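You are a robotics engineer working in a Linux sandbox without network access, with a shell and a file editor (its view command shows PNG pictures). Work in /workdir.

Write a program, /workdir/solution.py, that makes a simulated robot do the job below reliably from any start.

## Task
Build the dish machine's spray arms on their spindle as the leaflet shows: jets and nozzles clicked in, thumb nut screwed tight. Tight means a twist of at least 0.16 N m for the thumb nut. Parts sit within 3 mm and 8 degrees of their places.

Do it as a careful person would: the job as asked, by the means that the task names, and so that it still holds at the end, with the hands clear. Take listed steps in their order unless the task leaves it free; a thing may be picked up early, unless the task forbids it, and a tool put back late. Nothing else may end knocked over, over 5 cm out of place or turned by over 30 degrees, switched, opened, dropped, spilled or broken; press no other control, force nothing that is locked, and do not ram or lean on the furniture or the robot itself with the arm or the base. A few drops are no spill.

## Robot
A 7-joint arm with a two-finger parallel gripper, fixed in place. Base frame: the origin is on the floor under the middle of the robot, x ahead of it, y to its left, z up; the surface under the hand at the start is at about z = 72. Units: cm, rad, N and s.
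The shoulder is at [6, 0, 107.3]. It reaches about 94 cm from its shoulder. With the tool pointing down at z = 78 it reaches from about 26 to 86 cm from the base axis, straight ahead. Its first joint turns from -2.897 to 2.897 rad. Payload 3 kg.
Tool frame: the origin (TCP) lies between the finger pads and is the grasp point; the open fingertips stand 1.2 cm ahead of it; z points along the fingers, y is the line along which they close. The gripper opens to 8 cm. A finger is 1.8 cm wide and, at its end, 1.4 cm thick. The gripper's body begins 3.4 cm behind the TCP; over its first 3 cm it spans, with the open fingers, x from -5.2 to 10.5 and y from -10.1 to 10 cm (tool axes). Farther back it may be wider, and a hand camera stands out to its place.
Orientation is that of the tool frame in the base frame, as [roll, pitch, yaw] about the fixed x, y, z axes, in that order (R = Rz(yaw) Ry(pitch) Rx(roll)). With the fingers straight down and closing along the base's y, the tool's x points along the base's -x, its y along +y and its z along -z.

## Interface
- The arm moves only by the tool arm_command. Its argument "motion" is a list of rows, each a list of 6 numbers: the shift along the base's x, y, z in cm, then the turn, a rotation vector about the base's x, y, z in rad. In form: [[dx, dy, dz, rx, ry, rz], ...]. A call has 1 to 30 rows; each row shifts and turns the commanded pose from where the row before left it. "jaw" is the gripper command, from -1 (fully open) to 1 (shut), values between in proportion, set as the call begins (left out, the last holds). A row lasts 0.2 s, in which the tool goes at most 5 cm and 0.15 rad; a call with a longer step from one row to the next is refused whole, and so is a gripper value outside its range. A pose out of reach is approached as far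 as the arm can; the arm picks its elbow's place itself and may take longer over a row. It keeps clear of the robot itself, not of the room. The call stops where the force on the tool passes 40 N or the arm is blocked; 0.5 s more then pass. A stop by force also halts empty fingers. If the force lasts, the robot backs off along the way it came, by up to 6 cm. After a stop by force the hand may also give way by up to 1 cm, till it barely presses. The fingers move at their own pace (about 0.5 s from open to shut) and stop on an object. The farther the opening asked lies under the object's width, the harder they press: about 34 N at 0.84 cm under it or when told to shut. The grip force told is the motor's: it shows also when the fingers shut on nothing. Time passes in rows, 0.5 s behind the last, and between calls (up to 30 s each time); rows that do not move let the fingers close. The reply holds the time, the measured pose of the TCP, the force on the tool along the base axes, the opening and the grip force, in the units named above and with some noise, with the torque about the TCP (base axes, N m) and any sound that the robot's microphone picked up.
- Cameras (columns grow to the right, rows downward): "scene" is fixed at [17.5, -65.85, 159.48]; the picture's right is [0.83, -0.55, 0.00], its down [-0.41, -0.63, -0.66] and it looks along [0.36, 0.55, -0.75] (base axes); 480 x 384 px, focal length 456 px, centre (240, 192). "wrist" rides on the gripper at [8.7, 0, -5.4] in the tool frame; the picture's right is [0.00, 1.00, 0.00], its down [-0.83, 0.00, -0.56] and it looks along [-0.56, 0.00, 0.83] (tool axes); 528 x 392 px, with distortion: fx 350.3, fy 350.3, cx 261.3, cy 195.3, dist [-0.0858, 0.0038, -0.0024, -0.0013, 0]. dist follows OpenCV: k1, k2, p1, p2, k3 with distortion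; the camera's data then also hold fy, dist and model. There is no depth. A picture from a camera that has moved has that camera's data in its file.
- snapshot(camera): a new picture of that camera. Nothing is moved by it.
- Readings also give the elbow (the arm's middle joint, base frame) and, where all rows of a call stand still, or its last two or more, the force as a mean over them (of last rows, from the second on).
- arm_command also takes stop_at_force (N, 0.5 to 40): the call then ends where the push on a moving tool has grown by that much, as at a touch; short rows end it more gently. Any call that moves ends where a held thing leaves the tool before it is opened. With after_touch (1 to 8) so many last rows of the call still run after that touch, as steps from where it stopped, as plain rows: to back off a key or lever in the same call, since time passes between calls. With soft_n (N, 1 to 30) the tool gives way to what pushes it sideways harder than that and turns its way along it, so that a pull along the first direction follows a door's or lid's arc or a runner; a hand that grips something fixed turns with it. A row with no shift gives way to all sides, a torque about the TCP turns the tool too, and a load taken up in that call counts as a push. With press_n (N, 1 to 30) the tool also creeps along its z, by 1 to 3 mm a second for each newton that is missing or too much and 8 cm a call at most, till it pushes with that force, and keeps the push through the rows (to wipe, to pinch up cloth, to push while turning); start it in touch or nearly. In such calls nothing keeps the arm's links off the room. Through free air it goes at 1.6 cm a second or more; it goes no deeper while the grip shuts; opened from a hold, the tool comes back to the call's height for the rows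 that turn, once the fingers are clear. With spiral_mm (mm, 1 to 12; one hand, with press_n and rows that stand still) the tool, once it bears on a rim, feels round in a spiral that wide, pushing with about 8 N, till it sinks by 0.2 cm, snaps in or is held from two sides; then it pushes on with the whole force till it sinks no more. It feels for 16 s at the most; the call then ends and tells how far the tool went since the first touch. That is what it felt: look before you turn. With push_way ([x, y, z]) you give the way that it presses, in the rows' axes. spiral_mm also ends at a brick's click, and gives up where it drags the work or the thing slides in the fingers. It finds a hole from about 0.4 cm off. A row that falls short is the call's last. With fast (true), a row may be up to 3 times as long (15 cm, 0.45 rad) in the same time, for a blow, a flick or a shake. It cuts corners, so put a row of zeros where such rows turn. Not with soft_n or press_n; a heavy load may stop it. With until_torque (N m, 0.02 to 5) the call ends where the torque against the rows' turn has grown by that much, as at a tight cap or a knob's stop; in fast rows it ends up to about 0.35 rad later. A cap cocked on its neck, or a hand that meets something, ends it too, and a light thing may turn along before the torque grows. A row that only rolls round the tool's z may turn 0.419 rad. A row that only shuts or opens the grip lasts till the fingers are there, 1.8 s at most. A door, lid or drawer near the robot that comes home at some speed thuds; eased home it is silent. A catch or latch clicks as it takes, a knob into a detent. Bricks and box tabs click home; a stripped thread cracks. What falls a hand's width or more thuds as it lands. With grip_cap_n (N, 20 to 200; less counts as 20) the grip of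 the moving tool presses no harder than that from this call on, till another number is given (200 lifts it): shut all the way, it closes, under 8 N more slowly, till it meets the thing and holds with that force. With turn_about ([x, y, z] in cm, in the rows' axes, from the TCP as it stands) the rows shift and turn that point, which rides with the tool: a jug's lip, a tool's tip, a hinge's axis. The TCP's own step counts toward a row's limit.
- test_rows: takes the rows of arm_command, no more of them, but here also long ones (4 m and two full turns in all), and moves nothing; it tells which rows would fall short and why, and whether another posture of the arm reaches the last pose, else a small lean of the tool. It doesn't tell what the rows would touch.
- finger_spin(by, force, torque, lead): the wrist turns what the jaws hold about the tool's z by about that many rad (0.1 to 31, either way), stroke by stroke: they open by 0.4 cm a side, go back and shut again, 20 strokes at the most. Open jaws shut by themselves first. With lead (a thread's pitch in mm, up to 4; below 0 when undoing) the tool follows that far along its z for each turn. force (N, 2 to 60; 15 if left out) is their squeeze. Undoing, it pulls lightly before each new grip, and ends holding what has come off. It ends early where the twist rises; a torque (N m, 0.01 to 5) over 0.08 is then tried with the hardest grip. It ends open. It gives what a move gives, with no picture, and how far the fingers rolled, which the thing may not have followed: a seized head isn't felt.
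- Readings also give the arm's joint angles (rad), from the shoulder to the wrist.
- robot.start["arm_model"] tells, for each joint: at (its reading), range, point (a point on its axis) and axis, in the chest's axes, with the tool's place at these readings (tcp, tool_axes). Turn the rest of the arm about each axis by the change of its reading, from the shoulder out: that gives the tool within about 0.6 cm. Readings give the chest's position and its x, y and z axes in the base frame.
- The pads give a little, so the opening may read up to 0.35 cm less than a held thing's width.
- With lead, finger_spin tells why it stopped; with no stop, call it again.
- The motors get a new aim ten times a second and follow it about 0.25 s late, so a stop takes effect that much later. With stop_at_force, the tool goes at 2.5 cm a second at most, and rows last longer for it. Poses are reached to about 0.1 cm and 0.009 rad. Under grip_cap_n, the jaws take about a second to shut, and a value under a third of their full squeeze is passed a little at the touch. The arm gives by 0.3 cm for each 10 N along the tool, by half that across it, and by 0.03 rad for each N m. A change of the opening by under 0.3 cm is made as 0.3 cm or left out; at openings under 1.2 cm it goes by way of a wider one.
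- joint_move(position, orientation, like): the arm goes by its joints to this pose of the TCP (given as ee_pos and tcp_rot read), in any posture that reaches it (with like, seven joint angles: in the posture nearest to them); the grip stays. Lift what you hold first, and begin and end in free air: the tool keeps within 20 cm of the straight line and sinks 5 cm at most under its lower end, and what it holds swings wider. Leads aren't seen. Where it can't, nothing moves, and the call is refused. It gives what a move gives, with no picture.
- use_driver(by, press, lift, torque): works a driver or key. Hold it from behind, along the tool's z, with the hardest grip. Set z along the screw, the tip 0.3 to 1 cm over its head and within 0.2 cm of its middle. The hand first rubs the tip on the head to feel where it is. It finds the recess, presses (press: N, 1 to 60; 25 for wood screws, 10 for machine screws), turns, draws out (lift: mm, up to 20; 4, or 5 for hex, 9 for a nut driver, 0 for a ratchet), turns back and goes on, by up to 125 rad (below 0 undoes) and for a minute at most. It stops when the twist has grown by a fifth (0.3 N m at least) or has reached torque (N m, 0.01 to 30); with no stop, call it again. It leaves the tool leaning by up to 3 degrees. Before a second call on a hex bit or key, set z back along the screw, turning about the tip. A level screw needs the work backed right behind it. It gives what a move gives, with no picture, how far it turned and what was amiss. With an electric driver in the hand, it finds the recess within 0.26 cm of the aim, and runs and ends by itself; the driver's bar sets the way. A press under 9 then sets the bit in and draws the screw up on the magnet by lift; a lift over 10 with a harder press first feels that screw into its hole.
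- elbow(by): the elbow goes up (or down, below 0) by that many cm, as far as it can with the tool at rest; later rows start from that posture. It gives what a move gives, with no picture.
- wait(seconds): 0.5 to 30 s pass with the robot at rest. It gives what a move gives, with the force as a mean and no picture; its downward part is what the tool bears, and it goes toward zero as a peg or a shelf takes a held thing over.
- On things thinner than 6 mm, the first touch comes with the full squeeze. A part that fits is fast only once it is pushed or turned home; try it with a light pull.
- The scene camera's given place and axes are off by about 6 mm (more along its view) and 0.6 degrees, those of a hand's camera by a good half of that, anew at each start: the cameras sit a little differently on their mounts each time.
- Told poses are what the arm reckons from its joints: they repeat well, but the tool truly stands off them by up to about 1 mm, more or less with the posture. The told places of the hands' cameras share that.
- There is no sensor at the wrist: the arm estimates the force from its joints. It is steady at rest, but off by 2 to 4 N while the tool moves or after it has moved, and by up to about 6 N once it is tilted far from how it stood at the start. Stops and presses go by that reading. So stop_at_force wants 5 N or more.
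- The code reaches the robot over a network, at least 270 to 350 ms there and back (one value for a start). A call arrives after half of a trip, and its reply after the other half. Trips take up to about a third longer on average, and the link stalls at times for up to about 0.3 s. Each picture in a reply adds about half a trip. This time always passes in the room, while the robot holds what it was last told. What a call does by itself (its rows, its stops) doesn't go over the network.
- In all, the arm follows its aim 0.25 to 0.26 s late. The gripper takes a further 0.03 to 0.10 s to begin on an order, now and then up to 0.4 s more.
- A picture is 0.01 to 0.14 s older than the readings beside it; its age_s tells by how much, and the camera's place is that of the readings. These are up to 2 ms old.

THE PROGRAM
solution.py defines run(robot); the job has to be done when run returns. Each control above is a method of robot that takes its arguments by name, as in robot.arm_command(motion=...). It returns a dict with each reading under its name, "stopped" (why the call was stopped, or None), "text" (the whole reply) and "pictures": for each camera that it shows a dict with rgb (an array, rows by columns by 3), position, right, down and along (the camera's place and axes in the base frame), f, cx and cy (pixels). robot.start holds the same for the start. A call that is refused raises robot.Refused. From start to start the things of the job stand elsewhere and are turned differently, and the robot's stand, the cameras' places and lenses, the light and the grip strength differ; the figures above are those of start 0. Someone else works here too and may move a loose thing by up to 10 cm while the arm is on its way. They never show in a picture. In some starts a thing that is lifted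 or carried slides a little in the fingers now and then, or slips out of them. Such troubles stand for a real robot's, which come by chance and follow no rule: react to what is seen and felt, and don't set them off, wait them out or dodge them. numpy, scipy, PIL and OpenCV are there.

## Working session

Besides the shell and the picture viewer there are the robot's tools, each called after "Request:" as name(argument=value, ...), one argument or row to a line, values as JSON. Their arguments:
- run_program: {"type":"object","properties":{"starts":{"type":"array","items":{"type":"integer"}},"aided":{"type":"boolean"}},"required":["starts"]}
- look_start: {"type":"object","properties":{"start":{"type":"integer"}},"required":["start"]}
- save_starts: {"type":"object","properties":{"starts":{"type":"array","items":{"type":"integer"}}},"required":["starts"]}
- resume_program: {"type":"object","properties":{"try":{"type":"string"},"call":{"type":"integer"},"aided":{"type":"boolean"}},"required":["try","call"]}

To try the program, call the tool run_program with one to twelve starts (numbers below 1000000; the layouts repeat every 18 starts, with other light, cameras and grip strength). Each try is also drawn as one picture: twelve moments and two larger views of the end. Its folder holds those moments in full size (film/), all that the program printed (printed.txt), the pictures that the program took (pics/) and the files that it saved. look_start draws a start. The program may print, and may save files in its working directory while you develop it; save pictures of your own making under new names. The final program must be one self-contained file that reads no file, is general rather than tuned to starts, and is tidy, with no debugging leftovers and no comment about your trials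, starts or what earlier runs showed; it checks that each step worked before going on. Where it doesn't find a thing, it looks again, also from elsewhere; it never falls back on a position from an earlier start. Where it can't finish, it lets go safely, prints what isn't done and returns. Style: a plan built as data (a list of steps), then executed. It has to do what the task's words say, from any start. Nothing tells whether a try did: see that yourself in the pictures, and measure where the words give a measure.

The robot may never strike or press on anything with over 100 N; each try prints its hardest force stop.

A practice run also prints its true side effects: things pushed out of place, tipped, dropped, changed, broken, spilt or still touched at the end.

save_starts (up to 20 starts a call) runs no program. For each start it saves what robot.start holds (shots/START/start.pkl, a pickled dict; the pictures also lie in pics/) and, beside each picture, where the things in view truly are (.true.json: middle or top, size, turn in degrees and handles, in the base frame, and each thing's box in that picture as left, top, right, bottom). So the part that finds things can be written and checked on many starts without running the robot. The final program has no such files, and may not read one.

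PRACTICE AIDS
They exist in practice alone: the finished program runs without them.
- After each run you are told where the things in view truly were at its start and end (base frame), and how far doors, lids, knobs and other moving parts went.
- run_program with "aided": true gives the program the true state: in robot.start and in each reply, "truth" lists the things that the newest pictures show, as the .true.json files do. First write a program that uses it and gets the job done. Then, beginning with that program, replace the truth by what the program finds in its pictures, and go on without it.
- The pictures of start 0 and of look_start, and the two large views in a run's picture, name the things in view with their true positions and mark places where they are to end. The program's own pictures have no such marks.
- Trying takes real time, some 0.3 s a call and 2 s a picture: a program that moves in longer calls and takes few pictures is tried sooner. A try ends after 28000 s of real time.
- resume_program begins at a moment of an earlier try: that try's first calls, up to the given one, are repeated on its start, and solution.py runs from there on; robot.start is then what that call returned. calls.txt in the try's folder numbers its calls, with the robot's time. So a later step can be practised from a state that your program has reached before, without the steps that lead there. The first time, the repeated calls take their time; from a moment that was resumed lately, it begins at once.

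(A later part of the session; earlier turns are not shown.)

```bash
cd /workdir && cat src/f_job.py
```

```text
# --------------------------------------------------------------------- job

# Places of the hand for looking over the table: (distance, bearing from the middle of the work).
SWEEPS = [[(48, -27), (48, 0), (48, 27), (68, 24), (68, 0), (68, -24)],
          [(66, -48), (44, -54), (36, -18), (36, 18), (44, 54), (66, 48), (76, 14), (76, -14)]]
HOSTS = {"red jet": "wash arm", "blue jet": "wash arm", "nozzle": "rinse arm"}
# The kinds of part that are fetched while one arm, or both, stand on the spindle.
LATER = {"red jet": 1, "blue jet": 1, "spacer": 1, "rinse arm": 1, "nozzle": 2, "washer": 2, "nut": 2}
FEELERS = [0 * X] + [0.14 * level(k * 60 * DEG) for k in (0, 3, 1, 4, 2, 5)]
DITHER = (0, 0, 0.12, -0.12)
# Where a stem that slides along an arm stops on its way over a socket, as distances outward from its middle.
SLIDE = (0.2, 0.12, 0.05, -0.02, -0.09, -0.16, -0.25, 0.1, -0.1, 0)
PRELOAD, ENTERED = 0.2, 0.15
TOUCH_N, IN_GRIP_N, FLAT_N = 6, 27, 33
LEAD_MM, TIGHT_NM = 1.25, 0.3
TRIES = 8


class Job:
    """The steps of the work. Each checks its result and raises Hitch if it has to be tried again."""

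    def __init__(self, robot):
        self.hand, self.world = Hand(robot), World()
        self.planner = Planner(self.hand, self.world)
        scene = robot.start["pictures"]["scene"]
        eye, along = np.array(scene["position"]), np.array(scene["along"])
        self.ahead = bearing(eye + along * (TABLE - eye[2]) / along[2])
        self.held = self.standing = None
        self.top = TABLE + BOSS
        self.heading = 0.0
        self.ghosts = []
        self.searches = self.misses = 0

    @property
    def axis(self):
        return self.world.one("spindle").at[:3, 3]

    def on_spindle(self, height, heading=0.0):
        return pose((*self.axis[:2], height), spin(Z * heading))

    def to_come(self, kind):
        """The arms as they are to stand on the spindle when a part of this kind is fetched."""
        return self.ghosts[:LATER.get(kind, 0)]

    def nearest(self, parts):
        return min(parts, key=lambda part: norm(part.middle - self.hand.aim[:3, 3]))

    def move(self, goal):
        if self.held:
            self.hand.travel(goal, self.planner.obstacles(self.held.part), (self.held.part.shape, self.held.hold))
        else:
            self.hand.travel(goal, self.planner.obstacles() if len(self.world.bare) else None)

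    # Looking

    def views_from(self, tools):
        """Pictures from those of the poses that the hand can get to."""
        views = []
        for tool in tools:
            with contextlib.suppress(Hitch):
                self.move(tool)
                self.hand.open(OPEN)
                views.append(self.hand.look())
        return views

    def views_of(self, points, distance):
        self.free_hand()
        views = []
        for point in points:
            tool = self.planner.viewpoint(point, distance, views)
            views += self.views_from([] if tool is None else [tool])
        return views

    def sweep(self, places):
        """Pictures from high over the table; each search has them from a little elsewhere."""
        self.free_hand()
        aside = 9 * math.sin(2.4 * self.searches)
        headings = [self.ahead + (degrees + aside) * DEG for _, degrees in places]
        return self.views_from([pose(reach * level(heading) + Z * (TABLE + 32), hand_axes(heading, -15 * DEG))
                                for (reach, _), heading in zip(places, headings)])

    def survey(self):
        """Finds the camera's true place on the hand, the table and all things on it."""
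        world, eye = self.world, self.hand.eye
        if not len(world.bare):
            views = self.sweep(SWEEPS[0])
            if not views:
                raise Hitch("the hand does not get over the table")
            calibrate(eye, views)
            for view in views:
                view.layers.clear()
            world.map_table(views)
            world.read(views, small=False)
            true_up(eye, views, [thing for thing in world.things if thing.kind != "leaflet"])
            world.read(views)
        self.search()

    def search(self):
        """Looks for what is missing: where it was last seen, round there, then all over the table."""
        world, last = self.world, self.world.last_seen
        rounds = [] if last is None else [[last, last], [last + 15 * level(k * math.pi / 2) for k in range(4)]]
        for points in rounds:
            if world.missing():
                self._read(self.views_of(points, 33))
        for places in SWEEPS:
            if world.missing():
                self.searches += 1
                self._read(self.sweep(places))
        if world.missing():
            raise Hitch("not found: " + ", ".join(world.missing()))

    def _read(self, views):
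        if views:
            self.world.map_table(views)
            if self.world.arms():
                self.world.follow_arms(views)
            self.world.read(views)

    def study(self, part):
        """Looks at a loose part closely from several sides."""
        views = self.views_of([part.middle] * 3, 20 if part.small else 28)
        self.world.map_table(views)
        self.recognise(part, views)
        part.studied = True

    def recognise(self, part, views):
        if not self.world.recognise(part, views):
            self.world.lose(part, part.middle)
            raise Hitch(f"the {part.kind} is not where it was")

    def measure_spindle(self):
        """Finds the spindle's axis exactly, and from its bolts the heading that the wash arm is to have."""
        spindle = self.world.one("spindle")
        views = self.views_of([self.axis + 5 * Z] * 2, 24)
        views = [view.without([thing for thing in self.world.things if thing.small]) for view in views]
        fits = [fit(views, SPINDLE, self.on_spindle(TABLE + up), [0.5, 0.5, 0.15, 1e-3, 1e-3, 1e-3],
                    [(0.4, False)] + FINE) for up in (0, 0.2, -0.2)]
        spindle.at = max(fits, key=lambda at: edge_score(views, SPINDLE, at))
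        if edge_score(views, SPINDLE, spindle.at) < 0.4:
            raise Hitch("the spindle does not show clearly")
        upright = bearing(self.world.one("leaflet").at[:3, 1])
        self.heading = max(upright + np.arange(-44, 45) * DEG,
                           key=lambda heading: edge_score(views, BOLTS, self.on_spindle(TABLE, heading)))
        spindle.at = self.on_spindle(TABLE, self.heading)

    # Taking and laying down

    def plan_grip(self, part, to_fit, near=None):
        grip = to_fit and self.planner.grip(part, True, near=near)
        return grip or self.planner.grip(part, False, near=near)

    def uncover(self, part):
        """Turns the arms, if that lets the fingers get at a part."""
        world = self.world
        arms, across = world.arms(), bearing(part.middle - self.axis) + math.pi / 2
        if not arms or norm((part.middle - self.axis)[:2]) > 32:
            return
        for headings in itertools.product(*[[arm.heading, *(across + np.array([0, 25, -25, 50, -50]) * DEG)]
                                            for arm in arms]):
            with world.supposing([(arm, self.on_spindle(arm.rest, heading)) for arm, heading in zip(arms, headings)]):
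                grip = self.planner.grip(part, False)
            if grip:
                return self.set_arms(headings, 6 * DEG)

    def clear_round(self, part):
        """Makes room for the fingers round a part: takes another part away, or else pushes them apart."""
        planner = self.planner
        near = sorted(self.world.movable(), key=lambda other: norm(other.middle - part.middle))[:6]
        for other in near[1:]:
            if planner.grip(part, False, without=[other]) and planner.grip(other, False):
                self.take(other, to_fit=False)
                return self.lay()
        for other in near:
            way = other.small and norm(other.middle - part.middle) < 5 and planner.shoving(other)
            if way:
                self.shove(*way)
                raise Hitch(f"the {part.kind} lay too close to other things, and they had to be pushed apart")

    def shove(self, start, end):
        """Draws the shut fingers over the table, and finds the parts again that lay in their way."""
        hand, world = self.hand, self.world
        self.move(shifted(start, 4 * Z))
        hand.open(0)
        if hand.feel(start, 8):
            hand.feel(end, 8)
            hand.line(shifted(hand.aim, 0.5 * unit((start - end)[:3, 3])))
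        hand.rise(6)
        track = np.linspace(start[:3, 3], end[:3, 3], 10)
        for thing in world.movable():
            if thing.small and norm(track - thing.middle, axis=1).min() < 5:
                world.lose(thing, end[:3, 3])
        self.search()

    def take(self, part, to_fit=True):
        """Picks a part up: so that it can be fitted if that is asked and possible, else just to move it."""
        hand = self.hand
        grip = self.plan_grip(part, to_fit)
        if grip is None:
            self.uncover(part)
            grip = self.plan_grip(part, to_fit)
        if not part.studied and (grip is None or grip.cost > 4 or part.shape is NUT):
            self.study(part)
            grip = self.plan_grip(part, to_fit)
        if grip is None:
            part.studied = False
            self.clear_round(part)
            grip = self.plan_grip(part, to_fit)
        views = []
        for lift in (10, 3.5, 3.5, 3.5):
            if grip is None:
                raise Hitch(f"there is no way to grip the {part.kind}")
            if not hand.reaches(shifted(grip.tool, Z * lift)):
                continue
            hand.open(min(grip.opening, hand.opening))
            self.move(shifted(grip.tool, Z * lift))
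            hand.open(grip.opening)
            views.append(hand.look())
            self.world.follow_arms(views[-1:])
            if self.world.in_sight(part, views):
                self.recognise(part, views)
            before, grip = grip.tool, self.plan_grip(part, to_fit, grip.tool)
            if grip and lift < 5 and norm(turn_between(before, grip.tool)) < 0.3:
                break
        else:
            raise Hitch(f"no grip on the {part.kind} holds good on a closer look")
        self.close_on(grip)
        hand.rise(5, 1.0)
        self.look_at_hold()

    def close_on(self, grip):
        hand, part = self.hand, grip.part
        joints = hand.chain.approach(grip.tool[None], hand.joints[None], 10)[0]
        if self.planner.obstacles().forearm(hand.chain.forearms(joints)[0]) < 0.5:
            raise Hitch(f"the forearm has no room on the way to the {part.kind}")
        hand.open(grip.opening)
        hand.line(shifted(grip.tool, Z * 3))
        hand.aim = hand.measured
        if not hand.feel(grip.tool, 8) and hand.measured[2, 3] > grip.tool[2, 3] + 0.25:
            part.studied = False
            raise Hitch(f"the fingers met something on their way to the {part.kind}")
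        hand.open(0)
        if not 0.6 * min(grip.width, part.shape.width) < hand.gap < grip.width + 0.4:
            hand.open(grip.opening)
            self.world.lose(part, part.middle)
            raise Hitch(f"the fingers did not close on the {part.kind} as they should")
        grip.hold = shifted(grip.hold, apply(inv(hand.measured), grip.tool[:3, 3]) * (1, 0, 1))
        self.held, self.misses = grip, 0

    def check_hold(self):
        if self.hand.gap < 0.2:
            part, self.held = self.held.part, None
            self.world.lose(part, self.hand.measured[:3, 3])
            raise Hitch(f"the {part.kind} has slipped out of the fingers")

    def look_at_hold(self):
        """Measures how the part lies in the fingers now; gives the picture and the part as it shows there."""
        view = self.hand.look()
        self.check_hold()
        held, shape = self.held, self.held.part.shape
        holds = [held.hold, upended(NUT, held.hold)] if shape is NUT else [held.hold]
        held.part.score, held.hold = max((fit_held(view, shape, hold) for hold in holds), key=FIRST)
        return view, Thing(held.part.kind, view.tool @ held.hold)

    def holds_well(self):
        """Whether the held part lies in the fingers so that it can be fitted."""
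        shape, hold = self.held.part.shape, self.held.hold
        return (abs(hold[1, 2]) < 0.1 and abs(self.hand.gap - shape.width) < 0.45 and self.misses < 4
                and fitting_cost(shape, hold, lenient=0.2)[0] < np.inf)

    def let_go(self, play=1.2):
        self.hand.open(max(self.held.width, self.hand.gap) + play)
        self.held = None

    def lay(self):
        """Lays the held part on a bare place of the table, from where it is easy to fit."""
        hand, held = self.hand, self.held
        part, extra = held.part, self.to_come(held.part.kind)
        tool = self.planner.spot(held, extra)
        tool = self.planner.spot(held, extra, choosy=False) if tool is None else tool
        if tool is None:
            raise Hitch(f"there is no place to lay the {part.kind}")
        self.move(shifted(tool, Z * 4))
        self.look_at_hold()
        tool = pose((*tool[:2, 3], 0), spin(Z * bearing(np.cross(tool[:3, 1], Z)))) @ laying(part.shape, held.hold)[1]
        hand.line(shifted(tool, Z * 2))
        hand.feel(tool, 6, 0.2)
        self.check_hold()
        part.at, part.studied = at_rest(part.shape, hand.measured @ held.hold), False
        self.let_go()
        hand.rise(6)

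    def free_hand(self):
        if self.held:
            self.lay()

    def fetch(self, kind):
        """Gets a part of a kind into the hand so that it can be fitted, by way of the table if need be."""
        for _ in range(5):
            if self.held and self.held.part.kind == kind and self.holds_well():
                return self.held
            self.free_hand()
            if not self.world.loose(kind):
                self.search()
            self.take(self.nearest(self.world.loose(kind)))
        raise Hitch(f"the {kind} does not come to lie so that it can be fitted")

    def make_room(self):
        """Picks the headings at which the arms are filled, and moves the parts away that they would cover."""
        self.ghosts, stubborn = self.ghosts or self.planner.working_arms(), []
        for kind in LATER:
            for _ in range(2 + 2 * KINDS[kind][2]):
                self.free_hand()
                self.search()
                covered = [part for part in self.world.loose(kind)
                           if norm((part.middle - self.axis)[:2]) < 32 and stubborn.count(part) < 2
                           and self.planner.grip(part, True, self.to_come(kind)) is None]
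                if not covered:
                    break
                part = self.nearest(covered)
                try:
                    self.take(part, to_fit=False)
                except Hitch as hitch:
                    self.recover(hitch)
                    stubborn.append(part)
        self.free_hand()

    # Turning the arms
< truncated lines 330-404 >
...(kind)
        part = self.world.one(kind)
        self.hand.open(OPEN)
        if not self.shows(part):
            self.world.lose(part, self.axis)
            raise Hitch(f"the {kind} does not show in its place")
        self.top += part.shape.high[2]

    def slip_on(self, kind):
        """Fetches a ring or an arm, slips it over the spindle and lets it down."""
        hand, held = self.hand, self.fetch(kind)
        part = held.part
        ghosts = [ghost for ghost in self.ghosts if ghost.kind == kind]
        tool = self.over_tip((0, math.pi), ghosts[0].heading) if ghosts else self.over_tip()
        obstacles = self.planner.obstacles(part)
        depth = TABLE + TIP - self.top
        depth = next((down - 0.1 for down in np.arange(1.6, depth, 0.1)
                      if obstacles.body(shifted(tool, -down * Z)) < 0.3
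                      or obstacles.fingers(shifted(tool, -down * Z), held.width + 1) < 0.05), depth)
        if not self.feel_in(tool, depth, min(depth - 0.25, TIP - SHOULDER + 0.5)):
            hand.line(shifted(tool, 1.5 * Z))
            self.misses += 2
            raise Hitch(f"the {kind} caught on the spindle")
        seat = self.on_spindle(self.top, bearing((hand.measured @ held.hold)[:3, 0]))
        self.let_go()
        part.at, part.rest, part.fitted = seat, self.top, True
        hand.line(shifted(tool, 3 * Z))

    def shows(self, part):
        """Whether a fitted part is seen in its place, from here or else from two other sides."""
        return self.sits(part, [self.hand.look()]) or self.sits(part, self.views_of([part.middle] * 2, 20))

    def sits(self, part, views):
        self.world.follow_arms(views)
        views = [view.without(self.world.over(part.at[2, 3])) for view in views]
        at = fit(views, part.shape, part.at, [0.1, 0.1, 0.15, 0.03, 0.03, 0.02], FINE)
        part.score = agreement(views, part.shape, at, part.colour)
        return part.score > 0.33 and norm((at - part.at)[:3, 3]) < 0.3

    def plug(self, kind, reach):
        """Clicks a jet or a nozzle into the socket at this reach along its arm."""
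        arm = self.world.one(HOSTS[kind])
        if self.standing is None:
            self.set_in(kind, arm, reach)
        part = self.standing
        if not self.clicked_in(part, reach):
            self.press_home(part, reach)
        part.at, self.standing = arm.at @ pose((reach, 0, arm.shape.seat)), None

    def set_in(self, kind, arm, reach):
        """Fetches a part, sets its stem into a socket and pushes it in."""
        hand = self.hand
        if self.planner.reaches(arm, reach) == np.inf:
            self.set_arms([ghost.heading for ghost in self.ghosts], 4 * DEG)
        part = self.fetch(kind).part
        tool = self.over_socket(arm, reach)
        hand.snapped = False
        depth = self.slide_in(tool, arm, reach)
        self.check_hold()
        if not hand.snapped and not (ENTERED < depth < 0.05 - part.shape.low[2] and self.at_socket(arm, reach)):
            hand.aim = hand.measured
            hand.line(shifted(hand.aim, Z * (tool[2, 3] + 1.0 - hand.aim[2, 3])), 0.3)
            self.misses += 1
            raise Hitch(f"the {kind} missed its socket")
        self.push_in(arm, reach)
        hand.line(shifted(hand.aim, Z * (tool[2, 3] + 2.2 - hand.aim[2, 3])), 0.5)
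        hand.line(hovering(tool, 2.6))

    def push_in(self, arm, reach):
        """Pushes the held part into its socket as hard as the grip allows, and lets go of it gently."""
        hand, part = self.hand, self.held.part
        if not hand.snapped:
            self.right_stem(arm, reach)
        hand.bear_down(IN_GRIP_N)
        hand.bear_down(TOUCH_N)
        self.check_hold()
        level_arm, tipped_arm = (self.world.stance(arm, arm.heading, side) for side in (0, np.sign(reach)))
        hand.aim = hand.measured
        hand.follow(steps_between(hand.aim, level_arm @ inv(tipped_arm) @ hand.aim, 0.15, 0.02))
        self.let_go(0.8)
        part.host, part.fitted, self.standing = arm, True, part
        part.at = arm.at @ pose((reach, 0, arm.shape.seat + (0 if hand.snapped else 0.4)))

    def slide_in(self, tool, arm, reach):
        """Stands the stem on the bar, which keeps the arm from spinning away, and slides it into the socket.

        Gives how far the stem has sunk below the face of the bar.
        """
        hand, pushed = self.hand, self.world.stance(arm, arm.heading, np.sign(reach))
        start, outward = landing(tool, arm, reach), pushed[:3, 0] * np.sign(reach)
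        beside = (landing(mouth(arm, reach), arm, reach) - mouth(arm, reach))[:3, 3] @ outward
        tipping = apply(pushed - arm.at, np.array([reach, 0, arm.shape.seat]))
        start = shifted(start, outward * (tipping @ level(bearing(outward))))
        hand.line(shifted(start, Z * 1.3), 1.5)
        for up in (0.9, 0.6):
            hand.creep(shifted(start, Z * up))
        hand.aim = hand.measured
        hand.tare()
        hand.feel(shifted(start, Z * (tipping[2] - 0.8)), TOUCH_N, 0.1)
        if abs((hand.measured - start)[2, 3] - tipping[2]) > 0.6:
            return np.inf
        face = shifted(start, Z * (hand.measured - start)[2, 3] - beside * outward)
        hand.follow([shifted(face, beside * outward - PRELOAD * Z)] * 2)
        for offset in SLIDE:
            hand.follow(steps_between(hand.aim, shifted(face, offset * outward - PRELOAD * Z), 0.1))
            if (hand.measured - hand.aim)[2, 3] < 0.03:
                break
        hand.feel(shifted(hand.aim, -1.2 * Z), 7, 0.1)
        return (face - hand.measured)[2, 3]

    def at_socket(self, arm, reach):
        """False if a picture shows that the held part has pivoted, or that its stem is not at the socket."""
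        pitch = hand_pitch(self.held.hold)
        view, shown = self.look_at_hold()
        self.world.follow_arms([view], [shown])
        off = norm((apply(shown.at, shown.shape.low * Z) - mouth(arm, reach)[:3, 3])[:2])
        return abs(hand_pitch(self.held.hold) - pitch) < 10 * DEG and (arm.score < 0.5 or off < 0.5)

    def right_stem(self, arm, reach):
        """Turns the held part about the end of its stem into line with the socket."""
        hand, held = self.hand, self.held
        hand.aim, end = hand.measured, held.hold @ pose(held.part.shape.low * Z)
        goal = aligned(hand.aim, end, pose((hand.aim @ end)[:3, 3], mouth(arm, reach)[:3, :3]))
        hand.follow(steps_between(hand.aim, goal, 0.1, 0.025) + [goal])

    def press_home(self, part, reach):
        """Presses a part that stands in its socket home with the tips of the shut fingers."""
        hand, arm, tips = self.hand, part.host, part.shape.high[2] + 1.2
        for up in (4.0, 1.6):
            self.move(shifted(self.above(part, mouth(arm, reach), tips, 0, arm.at[:3, 1]), Z * up))
            hand.open(0)
            if self.clicked_in(part, reach):
                return
        hand.snapped = False
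        if norm(part.at[:3, 2] - arm.at[:3, 2]) > (7 if self.misses % 2 else 11) * DEG:
            self.straighten(part, reach)
            if self.clicked_in(part, reach):
                return
        tool = self.above(part, mouth(arm, reach), tips, 0, hand.aim[:3, 1])
        self.move(shifted(tool, Z * 1.0))
        hand.creep(shifted(tool, Z * 0.6))
        hand.tare()
        hand.feel(shifted(tool, -2.2 * Z), TOUCH_N, 0.1)
        hand.bear_down(FLAT_N)
        pressed = hand.push > FLAT_N - 4
        hand.bear_down(TOUCH_N)
        hand.aim = hand.measured
        hand.line(shifted(hand.aim, Z * (tool[2, 3] + 1.6 - hand.aim[2, 3])), 0.4)
        if not self.clicked_in(part, reach, pressed and self.misses > 1):
            self.misses += 1
            raise Hitch(f"the {part.kind} did not click in")

    def straighten(self, part, reach):
        """Takes hold of a part just as it leans in its socket, and pushes it in straight."""
        hand, opening = self.hand, part.shape.width + 1.4
        tool = self.above(part, part.at, 1.3, opening, unit(np.cross(part.at[:3, 2], Z)))
        self.move(shifted(tool, Z * 3))
        hand.open(opening)
        hand.creep(shifted(tool, Z * 2))
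        hand.feel(tool, 8)
        hand.tare()
        hand.open(part.shape.width + 0.3)
        hand.open(0)
        self.held, self.standing = Grip(part, tool, inv(hand.measured) @ part.at, part.shape.width), None
        part.host, part.fitted, arm = None, False, part.host
        hand.bear_down(TOUCH_N)
        self.push_in(arm, reach)
        hand.line(shifted(hand.aim, Z * 3), 0.5)
        hand.open(0)

    def above(self, part, frame, height, gap, across):
        tool = self.planner.above(part, frame[:3, :3], height, gap, across)
        if tool is None:
            raise Hitch(f"the fingers have no room over the {part.kind}")
        return tool

    def clicked_in(self, part, reach, pressed=False):
        """Looks how a part stands in its socket. It is home if it snapped and sits low, or lies flush once pressed."""
        world, views, snapped = self.world, [self.hand.look()], self.hand.snapped
        world.follow_arms(views)
        if not world.follow_stem(part, reach, views, snapped):
            views = self.views_of([part.middle] * 2, 18)
            world.follow_arms(views)
            if not world.follow_stem(part, reach, views, snapped):
                self.standing = None
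                world.lose(part, part.middle)
                raise Hitch(f"the {part.kind} has fallen out of its socket")
        proud = (inv(part.host.at) @ part.at)[2, 3] - part.host.shape.seat
        return proud < 0.45 if snapped else pressed and proud < 0.1

    def over_socket(self, arm, reach):
        """Brings the held part near a socket and looks at both; gives the pose at which the stem meets the mouth."""
        held, world = self.held, self.world
        for up in (HIGHER, 0, 0, 0):
            found = self.planner.plugging(held, arm, reach)
            if found is None:
                self.set_arms([ghost.heading for ghost in self.ghosts], 4 * DEG)
                raise Hitch(f"the socket for the {held.part.kind} is out of reach")
            planned, tool = mouth(arm, reach), found[1]
            self.move(shifted(hovering(tool), Z * up))
            view, shown = self.look_at_hold()
            world.follow_arms([view], [shown])
            if not self.holds_well():
                raise Hitch(f"the {held.part.kind} has slid in the fingers")
            if up == 0 and norm((mouth(arm, reach) - planned)[:3, 3]) < 0.6:
                break
        views = [view.without([shown] + world.riders(arm))]
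        guess = arm.at @ pose((reach, 0, arm.shape.seat))
        seen = fit(views, arm.shape.socket, guess, [0.1, 0.1, 0.002, 1e-3, 1e-3, 5e-3], FINE)
        dither = DITHER[self.misses % len(DITHER)] * arm.at[:3, 1]
        target = shifted(mouth(arm, reach), (seen - guess)[:3, 3] + dither)
        return aligned(tool, held.hold @ pose(held.part.shape.low * Z), target)

    def screw(self):
        """Starts the nut on the thread and turns it tight."""
        hand, headings = self.hand, np.array([arm.heading for arm in self.world.arms()])
        self.fetch("nut")
        if abs(wrap(headings - [arm.heading for arm in self.world.arms()], math.pi)).max() > 5 * DEG:
            self.cross_arms()
        grip = self.fetch("nut")
        part, tool = grip.part, self.over_tip()
        if not self.feel_in(tool, 0.9, 0.15):
            hand.line(shifted(tool, 1.5 * Z))
            self.misses += 2
            raise Hitch("the nut caught on the spindle's tip")
        tight = "torque asked" in self.spin_nut(31, TIGHT_NM, LEAD_MM)
        self.held, tool = None, hand.aim
        part.at, part.fitted = self.on_spindle(self.top), True
        hand.follow(steps_between(tool, shifted(tool, 4 * Z), 2.0) + [shifted(tool, 4 * Z)] * 2)
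        hand.open(OPEN)
        if not (tight and self.shows(part)):
            self.unscrew(grip, tool)
            raise Hitch("the nut did not run down tight")

    def spin_nut(self, by, torque, lead):
        """Turns the nut on and on till something stops that; gives the reason."""
        stops = (self.hand.turn_nut(by, torque, lead) for _ in range(5))
        return next(filter(None, stops), "")

    def unscrew(self, grip, tool):
        """Takes a nut that has not run down properly off the spindle again."""
        hand = self.hand
        self.move(shifted(tool, 3 * Z))
        hand.open(grip.opening)
        hand.feel(tool, 8)
        self.spin_nut(-31, 2 * TIGHT_NM, -LEAD_MM)
        hand.open(0)
        self.held, grip.part.fitted = grip, False
        if not hand.feel(shifted(hand.aim, 3 * Z), 12):
            self.let_go()
            self.world.lose(grip.part, self.axis)

    # Trying again

    def attempt(self, action, *arguments):
        """Tries a step till it has worked; False if it still hasn't after many tries."""
        for failures in range(TRIES):
            self.planner.unrest = 0.5 * max(0, failures - 1)
            try:
                action(self, *arguments)
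                return True
            except (Hitch, ValueError) as hitch:
                self.recover(hitch)
        return False

    def recover(self, hitch):
        """Tells of a hitch and gets the hand clear."""
        print(f"Hitch: {hitch}")
        hand = self.hand
        hand.aim = hand.measured
        with contextlib.suppress(Hitch):
            if self.held:
                self.check_hold()
        with contextlib.suppress(Hitch):
            if hand.aim[2, 3] < TABLE + 25:
                hand.rise(4)


PLAN = [
    ("find the parts", Job.survey),
    ("measure the spindle", Job.measure_spindle),
    ("clear the space round the spindle", Job.make_room),
    ("bearing on the spindle", Job.thread, "bearing"),
    ("wash arm on the spindle", Job.thread, "wash arm"),
    ("first blue jet in an inner socket", Job.plug, "blue jet", 6.5),
    ("first red jet in an outer socket", Job.plug, "red jet", -12.5),
    ("second red jet in an outer socket", Job.plug, "red jet", 12.5),
    ("second blue jet in an inner socket", Job.plug, "blue jet", -6.5),
    ("spacer on the spindle", Job.thread, "spacer"),
    ("rinse arm on the spindle", Job.thread, "rinse arm"),
    ("first nozzle in the rinse arm", Job.plug, "nozzle", 5.5),
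    ("second nozzle in the rinse arm", Job.plug, "nozzle", -11.0),
    ("third nozzle in the rinse arm", Job.plug, "nozzle", 11.0),
    ("fourth nozzle in the rinse arm", Job.plug, "nozzle", -5.5),
    ("washer on the spindle", Job.thread, "washer"),
    ("arms crossed", Job.cross_arms),
    ("thumb nut screwed tight", Job.screw),
    ("arms still crossed", Job.cross_arms, 6 * DEG),
]


def run(robot):
    job = Job(robot)
    for index, (_, *step) in enumerate(PLAN):
        if not job.attempt(*step):
            job.attempt(Job.free_hand)
            print("Not done: " + "; ".join(name for name, *_ in PLAN[index:]))
            return
    print("The spray arms are built.")
```

```bash
cd /workdir && sed -n 326,408p src/f_job.py
```

```text
                    stubborn.append(part)
        self.free_hand()

    # Turning the arms

    def set_arms(self, headings, within):
        """Turns the fitted arms, the lower one first, till they stand at these headings."""
        arms = self.world.arms()
        for _ in range(8):
            self.world.follow_arms(self.views_of([self.axis + 8 * Z], 32))
            turns = [(arm, wrap(heading - arm.heading, math.pi)) for arm, heading in zip(arms, headings)]
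            turns = [(arm, turn) for arm, turn in turns if abs(turn) > within]
            if not turns:
                return
            options = [(arm, angle) for arm, turn in turns
                       for angle in (turn, turn - math.copysign(math.pi, turn), turn / 2)]
            for arm, angle in options + [(arms[-1], math.pi / 4), (arms[-1], -math.pi / 4)]:
                way = self.planner.turning(arm, angle)
                if way:
                    self.turn(arm, angle, way)
                    break
        raise Hitch("the arms do not come to their headings")

    def turn(self, arm, angle, way):
        hand, bar = self.hand, arm.shape.bar
        hand.open(bar + 1.6)
        self.move(shifted(way[0], 5 * Z))
        if not hand.feel(way[0], 8):
            raise Hitch(f"the fingers met something on their way to the {arm.kind}")
        hand.open(bar + 0.3)
        hand.glide(way[1:] + way[-1:] * 3)
        hand.open(bar + 1.6)
        self.world.place(arm, arm.at @ pose(axes=spin(Z * angle)))
        hand.rise(8)

    def cross_arms(self, within=3 * DEG):
        """Turns the arms to the headings that the leaflet shows."""
        self.set_arms([self.heading, self.heading + math.pi / 2], within)

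    # Fitting

    def over_tip(self, spins=ROUND, heading=0.0):
        """Brings the held part just over the spindle's tip; gives the pose at which it meets the tip."""
        hand, held, spindle = self.hand, self.held, self.world.one("spindle")
        seat = self.on_spindle(TABLE + TIP - 0.5, heading)
        tool = self.planner.threading(held, seat, spins)
        tool = self.planner.threading(held, seat) if tool is None else tool
        if tool is None:
            self.lay()
            raise Hitch(f"the {held.part.kind} can't be brought over the spindle as it is held")
        self.move(shifted(tool, Z * 2.7))
        view, shown = self.look_at_hold()
        if not self.holds_well():
            raise Hitch(f"the {held.part.kind} has slid in the fingers")
        views = [view.without([shown] + self.world.fitted())]
        at = fit(views, SPINDLE, spindle.at, [0.03, 0.03, 0.02, 1e-3, 1e-3, 1e-3], FINE[1:])
        tool = aligned(tool, held.hold, shifted(at, Z * TIP))
        hand.line(shifted(tool, Z * 1.2), 1.0)
        hand.creep(shifted(tool, Z * 0.5))
        hand.aim = hand.measured
        return tool

    def feel_in(self, tool, depth, enough):
        """Lowers the held part by depth, feeling round where it catches; False unless it sinks by enough."""
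        hand, spread = self.hand, 1 + self.planner.unrest % 1.5
        for aside in FEELERS:
            start = shifted(tool, spread * aside)
            if aside.any():
                hand.creep(shifted(start, Z * min(0.3, hand.measured[2, 3] + 0.25 - tool[2, 3])))
            hand.feel(shifted(start, -depth * Z), 8, 0.2)
            self.check_hold()
            if hand.measured[2, 3] < tool[2, 3] - enough:
                return True
        return False

    def thread(self, kind):
        """Gets a ring or an arm onto the stack and sees that it sits there."""
        if not any(part.fitted for part in self.world.all(kind)):
            self.slip_on(kind)
        part = self.world.one(kind)
        self.hand.open(OPEN)
        if not self.shows(part):
            self.world.lose(part, self.axis)
```

```bash
cd /workdir && cat src/e_plan.py
```

```text
# ---------------------------------------------------------------- planning

PAD_MIDDLE, PAD_HALF = np.array([0, 0, 0.3]), 0.9
PAD_CORNERS = np.array([(-0.9, 0, 1.2), (0.9, 0, 1.2)])
SIDEWAYS, FLATTEST = -75 * DEG, -82.5 * DEG
USUAL_HOLD = pose((-1.05, 0, 0.72), hand_axes(0, -81 * DEG).T)
ROUND = np.arange(0, 360, 7.5) * DEG
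HIGHER = 3.0


@dataclass
class Grip:
    """A part between the pads: the hand's pose that takes it, and the part's pose in the tool."""
    part: Thing
    tool: np.ndarray
    hold: np.ndarray
    width: float
    cost: float = 0.0
    opening: float = OPEN


def hand_pitch(hold):
    """The pitch that the hand has while a part held like this stands upright."""
    return math.atan2(-hold[0, 2], -hold[2, 2])


def upended(shape, T):
    """A ring or the nut turned over, with its rim where it was."""
    return T @ pose(Z * sum(shape.band), spin(X * math.pi))


def closings(part, to_fit):
    """The lines along which the fingers may close on a part: (direction, width, points of contact, floor, cost).

    The square ones come first. The others hold less well and only serve to move the part.
    """
    shape, axes = part.shape, part.at[:3, :3]
    band = apply(part.at, np.outer(np.linspace(*shape.band, 9), Z))
    if shape.sockets:
        ways = [axes @ level((side + turn) * DEG) for side in (90, -90) for turn in (0, 14, -14, 27, -27)]
    else:
        first = unit(np.cross(axes[:, 2], Z if abs(axes[2, 2]) < 0.999 else X))
        ways = [spin(axes[:, 2] * turn * DEG) @ first for turn in range(0, 360, 15)]
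    found = [(way, shape.width, band, TABLE + 0.1, 0) for way in ways if abs(way[2]) < 0.55]
    if to_fit:
        return found
    if shape.sockets:
        hub = apply(part.at, np.outer(np.linspace(shape.seat + 0.35, shape.high[2], 3), Z))
        return found + [(axes @ level((end + turn) * DEG), shape.width, hub, part.at[2, 3] + shape.seat + 0.02, 2)
                        for end in (0, 180) for turn in (0, 20, -20, 40, -40)]
    skin = apply(part.at, shape.skin)
    for way in (level(bearing(axes[:, 2]) + turn * DEG) for turn in range(0, 360, 15)):
        spread, slant = skin @ way, abs(way @ axes[:, 2])
        ends = [skin[abs(spread - end) < 0.05].mean(0) for end in (spread.min(), spread.max())]
        if slant > 0.2:
            found.append((way, np.ptp(spread), np.mean(ends, 0)[None], TABLE + 0.1, 1.5 if slant > 0.99 else 4))
    return found


def grips(part, to_fit):
    """The grips on a part that the table allows; with to_fit, only those it can be fitted with."""
    shape, found = part.shape, []
    offsets = np.stack(np.meshgrid(np.arange(-14, 15) * 0.07, [0], np.arange(3, 22) * 0.06), -1).reshape(-1, 3)
    for (way, width, contacts, floor, extra), pitch in itertools.product(closings(part, to_fit),
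                                                                         np.arange(-45, 41, 5) * DEG):
        ahead = spin(-way * pitch) @ unit(way * way[2] - Z)
        axes, middle = np.c_[np.cross(way, ahead), way, ahead], contacts.mean(0)
        at = upended(shape, part.at) if shape.two_faced and (axes.T @ part.at[:3, 2]) @ (1, 0, -1) < 0 else part.at
        inset = PAD_HALF - abs(offsets[:, None] + (contacts - middle) @ axes - PAD_MIDDLE).max(-1)
        bite = ramp(inset, 0, 0.5).mean(1)
        height = middle[2] - offsets @ axes[2]
        lowest = height + (PAD_CORNERS @ axes[2]).min() - (width / 2 + 2.0) * abs(way[2])
        cost = np.where((bite > 0.13) & (lowest > floor), 2.5 * (1 - bite), np.inf)
        cost += extra + 0.3 * abs(offsets[:, 0]) + 3 * abs(way[2]) + 0.5 * pitch ** 2
        if to_fit:
            cost += fitting_cost(shape, pose(axes=axes.T) @ shifted(at, -middle), offsets)
        while np.isfinite(cost).any():
            best = cost.argmin()
            tool = pose(middle - axes @ offsets[best], axes)
            found.append(Grip(part, tool, inv(tool) @ at, width, cost[best]))
            cost[height < height[best] + 0.2] = np.inf
    return found


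def fitting_cost(shape, local, offsets=np.zeros((1, 3)), lenient=0.0):
    """How ill a hold suits the fitting of a part, for each offset of the part in the pads."""
    pitch, up = hand_pitch(local), local[:3, 2]
    proud = (PAD_MIDDLE - local[:3, 3] - offsets) @ up - PAD_HALF * abs(up).sum() + lenient
    off = max(0, abs(pitch) - lenient / 2)
    if shape in (JET, NOZZLE):
        cost = 3 * min(abs(pitch - SIDEWAYS) - lenient / 2, off)
        return np.where((proud > 0.1) & (cost < 0.7) & (pitch > FLATTEST - lenient), cost, np.inf)
    if shape is NUT:
        centred = abs(local[0, 3] + offsets[:, 0]) < 0.04 + lenient
        return np.where((proud > 0) & centred & (off < 4 * DEG), 8 * off, np.inf)
    if shape.sockets:
        return np.where((proud > 0.3 - 4 * lenient) & (off < 31 * DEG), off + 2 * abs(local[1, 0]), np.inf)
    cost = min(abs(pitch - SIDEWAYS) + 0.3, off) if -92 * DEG - lenient < pitch < 31 * DEG + lenient else np.inf
    return np.where(proud > 0.08 - lenient, cost, np.inf)


def aligned(tool, hold, seat):
    """The tool's pose changed just enough to stand a held part on a seat."""
    part = tool @ hold
    hinge = np.cross(part[:3, 2], seat[:3, 2])
    turn = unit(hinge) * math.atan2(norm(hinge), part[:3, 2] @ seat[:3, 2])
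    return nudged(tool, np.r_[seat[:3, 3] - part[:3, 3], turn], part[:3, 3])


def hovering(tool, up=1.9):
    """The hand's pose drawn back from a socket so far that the camera sees the socket over the fingers."""
    return shifted(tool, up * Z - (2.4 + 1.2 * up) * unit(tool[:3, 2] * (1, 1, 0)))


def mouth(arm, reach):
    """The pose of a socket's mouth, leaning as it does when the push tips the arm on the spindle."""
    return pose(apply(arm.at, np.array([reach, 0, arm.shape.seat])), tipped(arm.heading, math.copysign(TIPPING, reach)))


def landing(tool, arm, reach):
    """The hand's pose at a socket, changed so that the stem stands upright on the bar just outside that socket."""
    beside = apply(arm.at, np.array([reach + math.copysign(2 * arm.shape.mouth + 0.05, reach), 0, arm.shape.seat]))
    return pose(beside, spin(Z * arm.heading)) @ inv(mouth(arm, reach)) @ tool


def laying(shape, hold):
    """How to lay a held part on the table so that it is easy to fit next: (cost, hand's pose at heading 0)."""
    if shape in (JET, NOZZLE):
        rests = [(90, 12, 0)]
    elif shape is NUT:
        rests = [(0, 25, 0), (90, 9, 4), (180, 10, 9)]
    else:
        rests = [(0, 25, 0), (180, 25, 0), (90, 9, 2)] if shape.two_faced else [(0, 8, 0)]
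    pitches = np.arange(-60, 41, 2) * DEG
    ups = np.c_[-np.sin(pitches), 0 * pitches, -np.cos(pitches)]
    part_low = (apply(hold, shape.skin) @ ups.T).min(0)
    hand_low = np.minimum((PAD_CORNERS @ ups.T).min(0) - 0.08, (BODY_CORNERS @ ups.T).min(0) - 0.25)
    fall, tilts = np.maximum(part_low - hand_low, 0), np.arccos(np.clip(ups @ hold[:3, 2], -1, 1)) / DEG
    cost = np.min([np.where(abs(tilts - tilt) < off, extra + abs(tilts - tilt) / off * 1.5, 14 + abs(tilts - tilt) / 30)
                   for tilt, off, extra in rests], 0) + 3 * fall + 10 * (fall > 0.5) + 0.3 * pitches ** 2
    best = cost.argmin()
    return cost[best], pose(Z * (TABLE + 0.04 + fall[best] - part_low[best]), hand_axes(0, pitches[best]))


class Planner:
    """Picks poses for the hand that the arm reaches and that keep clear of things.

    Unrest adds chance to the costs and lets the fingers pass closer by things, so that a step that has failed
    is not tried in just the same way again.
    """

    def __init__(self, hand, world):
        self.hand, self.world = hand, world
        self.unrest, self.dice = 0.0, np.random.default_rng(0)

    def obstacles(self, *without, extra=()):
        return Obstacles(self.world.things + list(extra), self.world.ends(), without)

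    def best(self, obstacles, tools, costs, check, enough=6):
        """The cheapest of the poses that the arm reaches and can rise from, as (cost, index); None if there is none.

        check(index) gives a further cost, or None to rule a pose out.
        """
        if not len(tools):
            return None
        chain = self.hand.chain
        joints, strain = chain.postures(tools, self.hand.joints)
        strain[chain.approach(pose(5 * Z) @ np.array(tools), joints, 8, margin=0.08)[1] > 0.003] = np.inf
        costs = np.array(costs) + 0.5 * strain + 0.08 * norm(joints - self.hand.joints, axis=1)
        costs += self.unrest * self.dice.random(len(costs))
        found, forearms = [], chain.forearms(joints)
        for index in np.argsort(costs)[:np.isfinite(costs).sum()]:
            if len(found) >= enough or (found and costs[index] > min(found)[0]):
                break
            room = obstacles.forearm(forearms[index])
            extra = check(index) if room > 1.2 else None
            if extra is not None:
                found.append((costs[index] + extra + 4 * ramp(room, 5, 1) ** 2, index))
        return min(found, default=None)

    @staticmethod
    def crowding(obstacles, tool, gap, lifts=(0, 2, 5, 10), spare=0.12):
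        """A cost for little room round the hand at a pose and above it; None for too little."""
        body, fingers = 99, 99
        for lift in lifts:
            body = min(body, obstacles.body(shifted(tool, Z * lift)))
            fingers = min(fingers, obstacles.fingers(shifted(tool, Z * lift), gap, with_table=False))
            if body < 0.2 or fingers < spare:
                return None
        return 1.2 * ramp(body, 1.2, 0.2) + ramp(fingers, 0.5, 0.1)

    def grip(self, part, to_fit, extra=(), without=(), near=None):
        """The best grip on a part, to fit it with or else to lay it elsewhere; None if there is none."""
        obstacles, itself = self.obstacles(part, *without, extra=extra), self.obstacles(*without)
        overhead = Obstacles([thing for thing in self.world.things + list(extra)
                              if thing.fitted or thing.kind == "leaflet"], self.world.ends(), without)
        if any(overhead.load(part.shape, shifted(part.at, Z * lift)) < 0.1 for lift in np.arange(2.5, 12)):
            return None
        options = grips(part, to_fit)
        for grip in options:
            grip.cost += 0 if to_fit else laying(part.shape, grip.hold)[0]
            grip.cost += 0 if near is None else 2 * norm(turn_between(near, grip.tool))
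        options.sort(key=lambda grip: grip.cost)
        spare = max(0.12 - 0.25 * self.unrest, -0.15)

        def check(grip):
            for play, cost in ((1.5, 0), (0.7, 0.6)):
                crowding = self.crowding(obstacles, grip.tool, grip.width + play, spare=spare)
                if crowding is not None and itself.body(grip.tool) > 0.2:
                    grip.opening = grip.width + play
                    return crowding + cost + 2 * ramp(obstacles.fingers(grip.tool, grip.width - 0.2, False), 0.15, -0.1)
            return None
        for first in range(0, len(options), 600):
            some = options[first:first + 600]
            found = self.best(obstacles, [grip.tool for grip in some], [grip.cost for grip in some],
                              lambda index: check(some[index]), 12)
            if found:
                return some[found[1]]
        return None

    def shoving(self, part):
        """The two poses between which the shut fingers push a small part out into the open; None if there are none."""
        obstacles, others = self.obstacles(), self.obstacles(part)
        firm = self.obstacles(*[thing for thing in self.world.movable() if thing.small])
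        skin, foot = apply(part.at, part.shape.skin[::3]), pose((*part.middle[:2], underside(part.shape, part.at)))
        ways, costs = [], []
        for heading, turn, length in itertools.product(ROUND, np.arange(4) * math.pi / 2, (4, 9)):
            way = level(heading)
            behind = ((part.middle - skin) @ way).max() + 2.0
            start = foot @ pose(1.45 * Z - behind * way, hand_axes(heading + turn))
            ways.append((start, shifted(start, way * length)))
            costs.append(3 * ramp(others.tree.query(part.middle + way * length)[0], 6, 1) + 0.1 * length)

        def check(index):
            start, end = ways[index]
            tools = [start] + steps_between(start, end, 1.0)
            rooms = [firm.tree.query(skin + (tool - start)[:3, 3])[0].min() for tool in tools]
            if min(rooms) < min(rooms[0], 1.0) - 0.15 or not self.world.on_table(end[:3, 3], 8):
                return None
            if any(firm.hand(tool, 0) < 0.1 for tool in tools):
                return None
            return self.crowding(obstacles, start, 0)
        found = self.best(obstacles, [start for start, _ in ways], costs, check, 12)
        return found and ways[found[1]]

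    def threading(self, held, seat, spins=ROUND):
        """The best pose of the hand that holds a part at a seat on the spindle; None if there is none."""
        obstacles = self.obstacles(held.part)
        tools = [seat @ pose(axes=spin(Z * turn)) @ inv(held.hold) for turn in spins]

        def check(index):
            if obstacles.load(held.part.shape, shifted(tools[index] @ held.hold, 1.5 * Z)) < 0:
                return None
            return self.crowding(obstacles, tools[index], held.width + 0.8, (0, 2, 5), -0.5)
        found = self.best(obstacles, tools, np.zeros(len(tools)), check, 48)
        return found and tools[found[1]]

    def plugging(self, held, arm, reach, extra=(), spins=ROUND):
        """The best pose of the hand that holds a part in a socket, as (cost, pose); None if there is none."""
        obstacles = self.obstacles(held.part, extra=extra)
        below = self.obstacles(held.part, arm, *self.world.riders(arm), extra=extra)
        tools = [mouth(arm, reach) @ pose(axes=spin(Z * turn)) @ inv(held.hold) for turn in spins]

        def check(index):
            tool, gap = tools[index], held.width + 0.8
            sunk = shifted(tool, -Z * TIPPING * abs(reach))
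            if below.body(sunk) < 0.15 or below.fingers(sunk, gap) < 0.1:
                return None
            if obstacles.hand(hovering(tool), gap, (NOZZLE, held.hold)) < 0.25:
                return None
            landed = shifted(landing(tool, arm, reach), 0.8 * Z)
            if obstacles.body(landed) < 0.2 or below.body(shifted(landed, -Z * TIPPING * abs(reach))) < 0.15:
                return None
            return self.crowding(obstacles, shifted(tool, 0.3 * Z), gap, (0, 2, 5), -0.3)
        hovers = [shifted(hovering(tool), up * Z) for up in (0, HIGHER) for tool in tools]
        strain = self.hand.chain.postures(hovers, self.hand.joints)[1].reshape(2, -1).max(0)
        found = self.best(obstacles, tools, 0.3 * strain, check, 48)
        return found and (found[0], tools[found[1]])

    def above(self, part, axes, height, gap, across):
        """The best pose of the hand over a part, along these axes and with its fingers closing across; or None."""
        obstacles = self.obstacles(part)
        tools = [pose(apply(part.at, height * Z), axes @ hand_axes(turn)) for turn in ROUND[::2]]
        found = self.best(obstacles, tools, [3 * norm(np.cross(tool[:3, 1], across)) for tool in tools],
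                          lambda index: self.crowding(obstacles, tools[index], gap, (0, 2, 5), -0.3))
        return found and tools[found[1]]

    def reaches(self, arm, reach, extra=()):
        """What it costs to fill a socket with a part that is held as usual."""
        found = self.plugging(Grip(None, None, USUAL_HOLD, JET.width), arm, reach, extra, ROUND[::2])
        return found[0] if found else np.inf

    def working_arms(self):
        """The two arms as they will stand on the spindle, turned so that all their sockets are in reach."""
        axis, options = self.world.one("spindle").at[:3, 3], []
        for slant in (45, -45, 30, -30, 60, -60):
            heading = bearing(axis) + slant * DEG
            arms = [Thing(kind, pose(axis + Z * height, spin(Z * (heading + turn))), fitted=True)
                    for kind, height, turn in (("wash arm", 4.5, 0), ("rinse arm", 9.1, math.pi / 2))]
            options.append((sum(min(10, self.reaches(arm, reach, arms[:count + 1]))
                                for count, arm in enumerate(arms) for reach in arm.shape.sockets), arms))
        return min(options, key=FIRST)[1]

    def spot(self, held, extra, choosy=True):
        """A pose of the hand that lays a held part on a bare place; if choosy, one from where it is easy to fit."""
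        part, shape, hold = held.part, held.part.shape, held.hold
        laid, obstacles, spots = laying(shape, hold)[1], self.obstacles(part), self.world.bare[::3]
        room = obstacles.tree.query(np.c_[spots, np.full(len(spots), TABLE + 0.5)])[0] - min(shape.reach, 4)
        out = norm(spots, axis=1)
        costs = (0.04 * norm(spots - self.hand.aim[:2, 3], axis=1) + 0.06 * abs(out - 58) + 2 * ramp(out, 48, 38)
                 + 3 * ramp(room, 8, 2) + 3 * ramp(norm(spots - self.world.one("spindle").at[:2, 3], axis=1), 29, 18))
        tried = []
        for spot in spots[room > 2][np.argsort(costs[room > 2])]:
            if len(tried) > 50:
                break
            if not self.world.on_table(spot, 9) or any(norm(spot - other) < 4 for other in tried):
                continue
            tried.append(spot)
            tools = [pose((*spot, 0), spin(Z * heading)) @ laid for heading in np.arange(0, 360, 30) * DEG]

            def check(index):
                tool = tools[index]
                later = at_rest(shape, tool @ hold)
                ends = apply(later, np.array([shape.low, shape.high]))
                if (obstacles.tree.query(apply(later, shape.skin[::2]))[0].min() < (2 if part.small else 3.5)
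                        or not all(self.world.on_table(end, 4) for end in ends)):
                    return None
                crowding = self.crowding(obstacles, tool, held.width + 1.2, (0, 4))
                return None if crowding is None or (choosy and not self._can_go_on(part, later, extra)) else crowding
            found = self.best(obstacles, tools, [(tool @ hold)[:2, 2] @ unit(spot) for tool in tools], check, 1)
            if found:
                return tools[found[1]]
        return None

    def _can_go_on(self, part, later, extra):
        with self.world.supposing([(part, later)]):
            return self.grip(part, part.shape is not NUT or tilt_of(later) < 0.1, extra) is not None

    def viewpoint(self, point, distance, earlier=()):
        """A pose of the hand from which the camera sees a point, from another side than the earlier pictures."""
        obstacles, tools, costs, rays = self.obstacles(), [], [], []
        used = [unit(point - view.camera[:3, 3]) for view in earlier]
        for heading, pitch in itertools.product(np.arange(0, 360, 30) * DEG, np.arange(-30, 31, 10) * DEG):
            axes = hand_axes(heading + bearing(point), pitch)
            ray = axes @ MOUNT[:3, :3] @ unit((0, -0.12, 1))
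            rays.append(ray)
            tools.append(pose(point - ray * distance - axes @ MOUNT[:3, 3], axes))
            costs.append(2 * abs(math.acos(-ray[2]) - 0.5) + 0.25 * norm(turn_between(self.hand.aim, tools[-1]))
                         + 3 * sum(ramp(norm(ray - other), 0.7, 0) for other in used))

        def check(index):
            if obstacles.hand(tools[index], OPEN) < 1.5:
                return None
            sight = point - np.outer(np.arange(3, distance), rays[index])
            return 6 * ramp(obstacles.tree.query(sight)[0].min(), 1.8, 0.5)
        found = self.best(obstacles, tools, costs, check, 40)
        return found and tools[found[1]]

    def turning(self, arm, angle):
        """The poses of the hand that, astride a fitted arm, turn it by an angle; None if there are none."""
        obstacles, shape = self.obstacles(arm, *self.world.riders(arm)), arm.shape
        turns = np.linspace(0, angle, 2 + int(abs(angle) / (3 * DEG)))
        spots = (np.mean(np.abs(shape.sockets)), shape.high[0] - 1.4)
        ways = [[arm.at @ pose(axes=spin(Z * turn)) @ pose((end * reach, 0, 1.6), hand_axes(heading, pitch * DEG))
                 for turn in turns]
                for pitch in (0, -20, 20) for end in (1, -1) for reach in spots for heading in (0, math.pi)]

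        def check(index):
            way = ways[index]
            if self.obstacles().body(way[0]) < 0.3:
                return None
            costs = [self.crowding(obstacles, tool, shape.bar + 1.6) for tool in way[::3] + way[-1:]]
            if None in costs:
                return None
            joints, strain = self.hand.chain.postures(way[:1], self.hand.joints)
            for tool in way:
                joints, error = self.hand.chain.approach(tool[None], joints, 6, margin=0.08)
                if error[0] > 0.005 or joints[0, 3] < 0.6:
                    return None
            return max(costs)
        found = self.best(obstacles, [way[0] for way in ways], np.arange(len(ways)) // 8 * 0.3, check, 6)
        return found and ways[found[1]]
```

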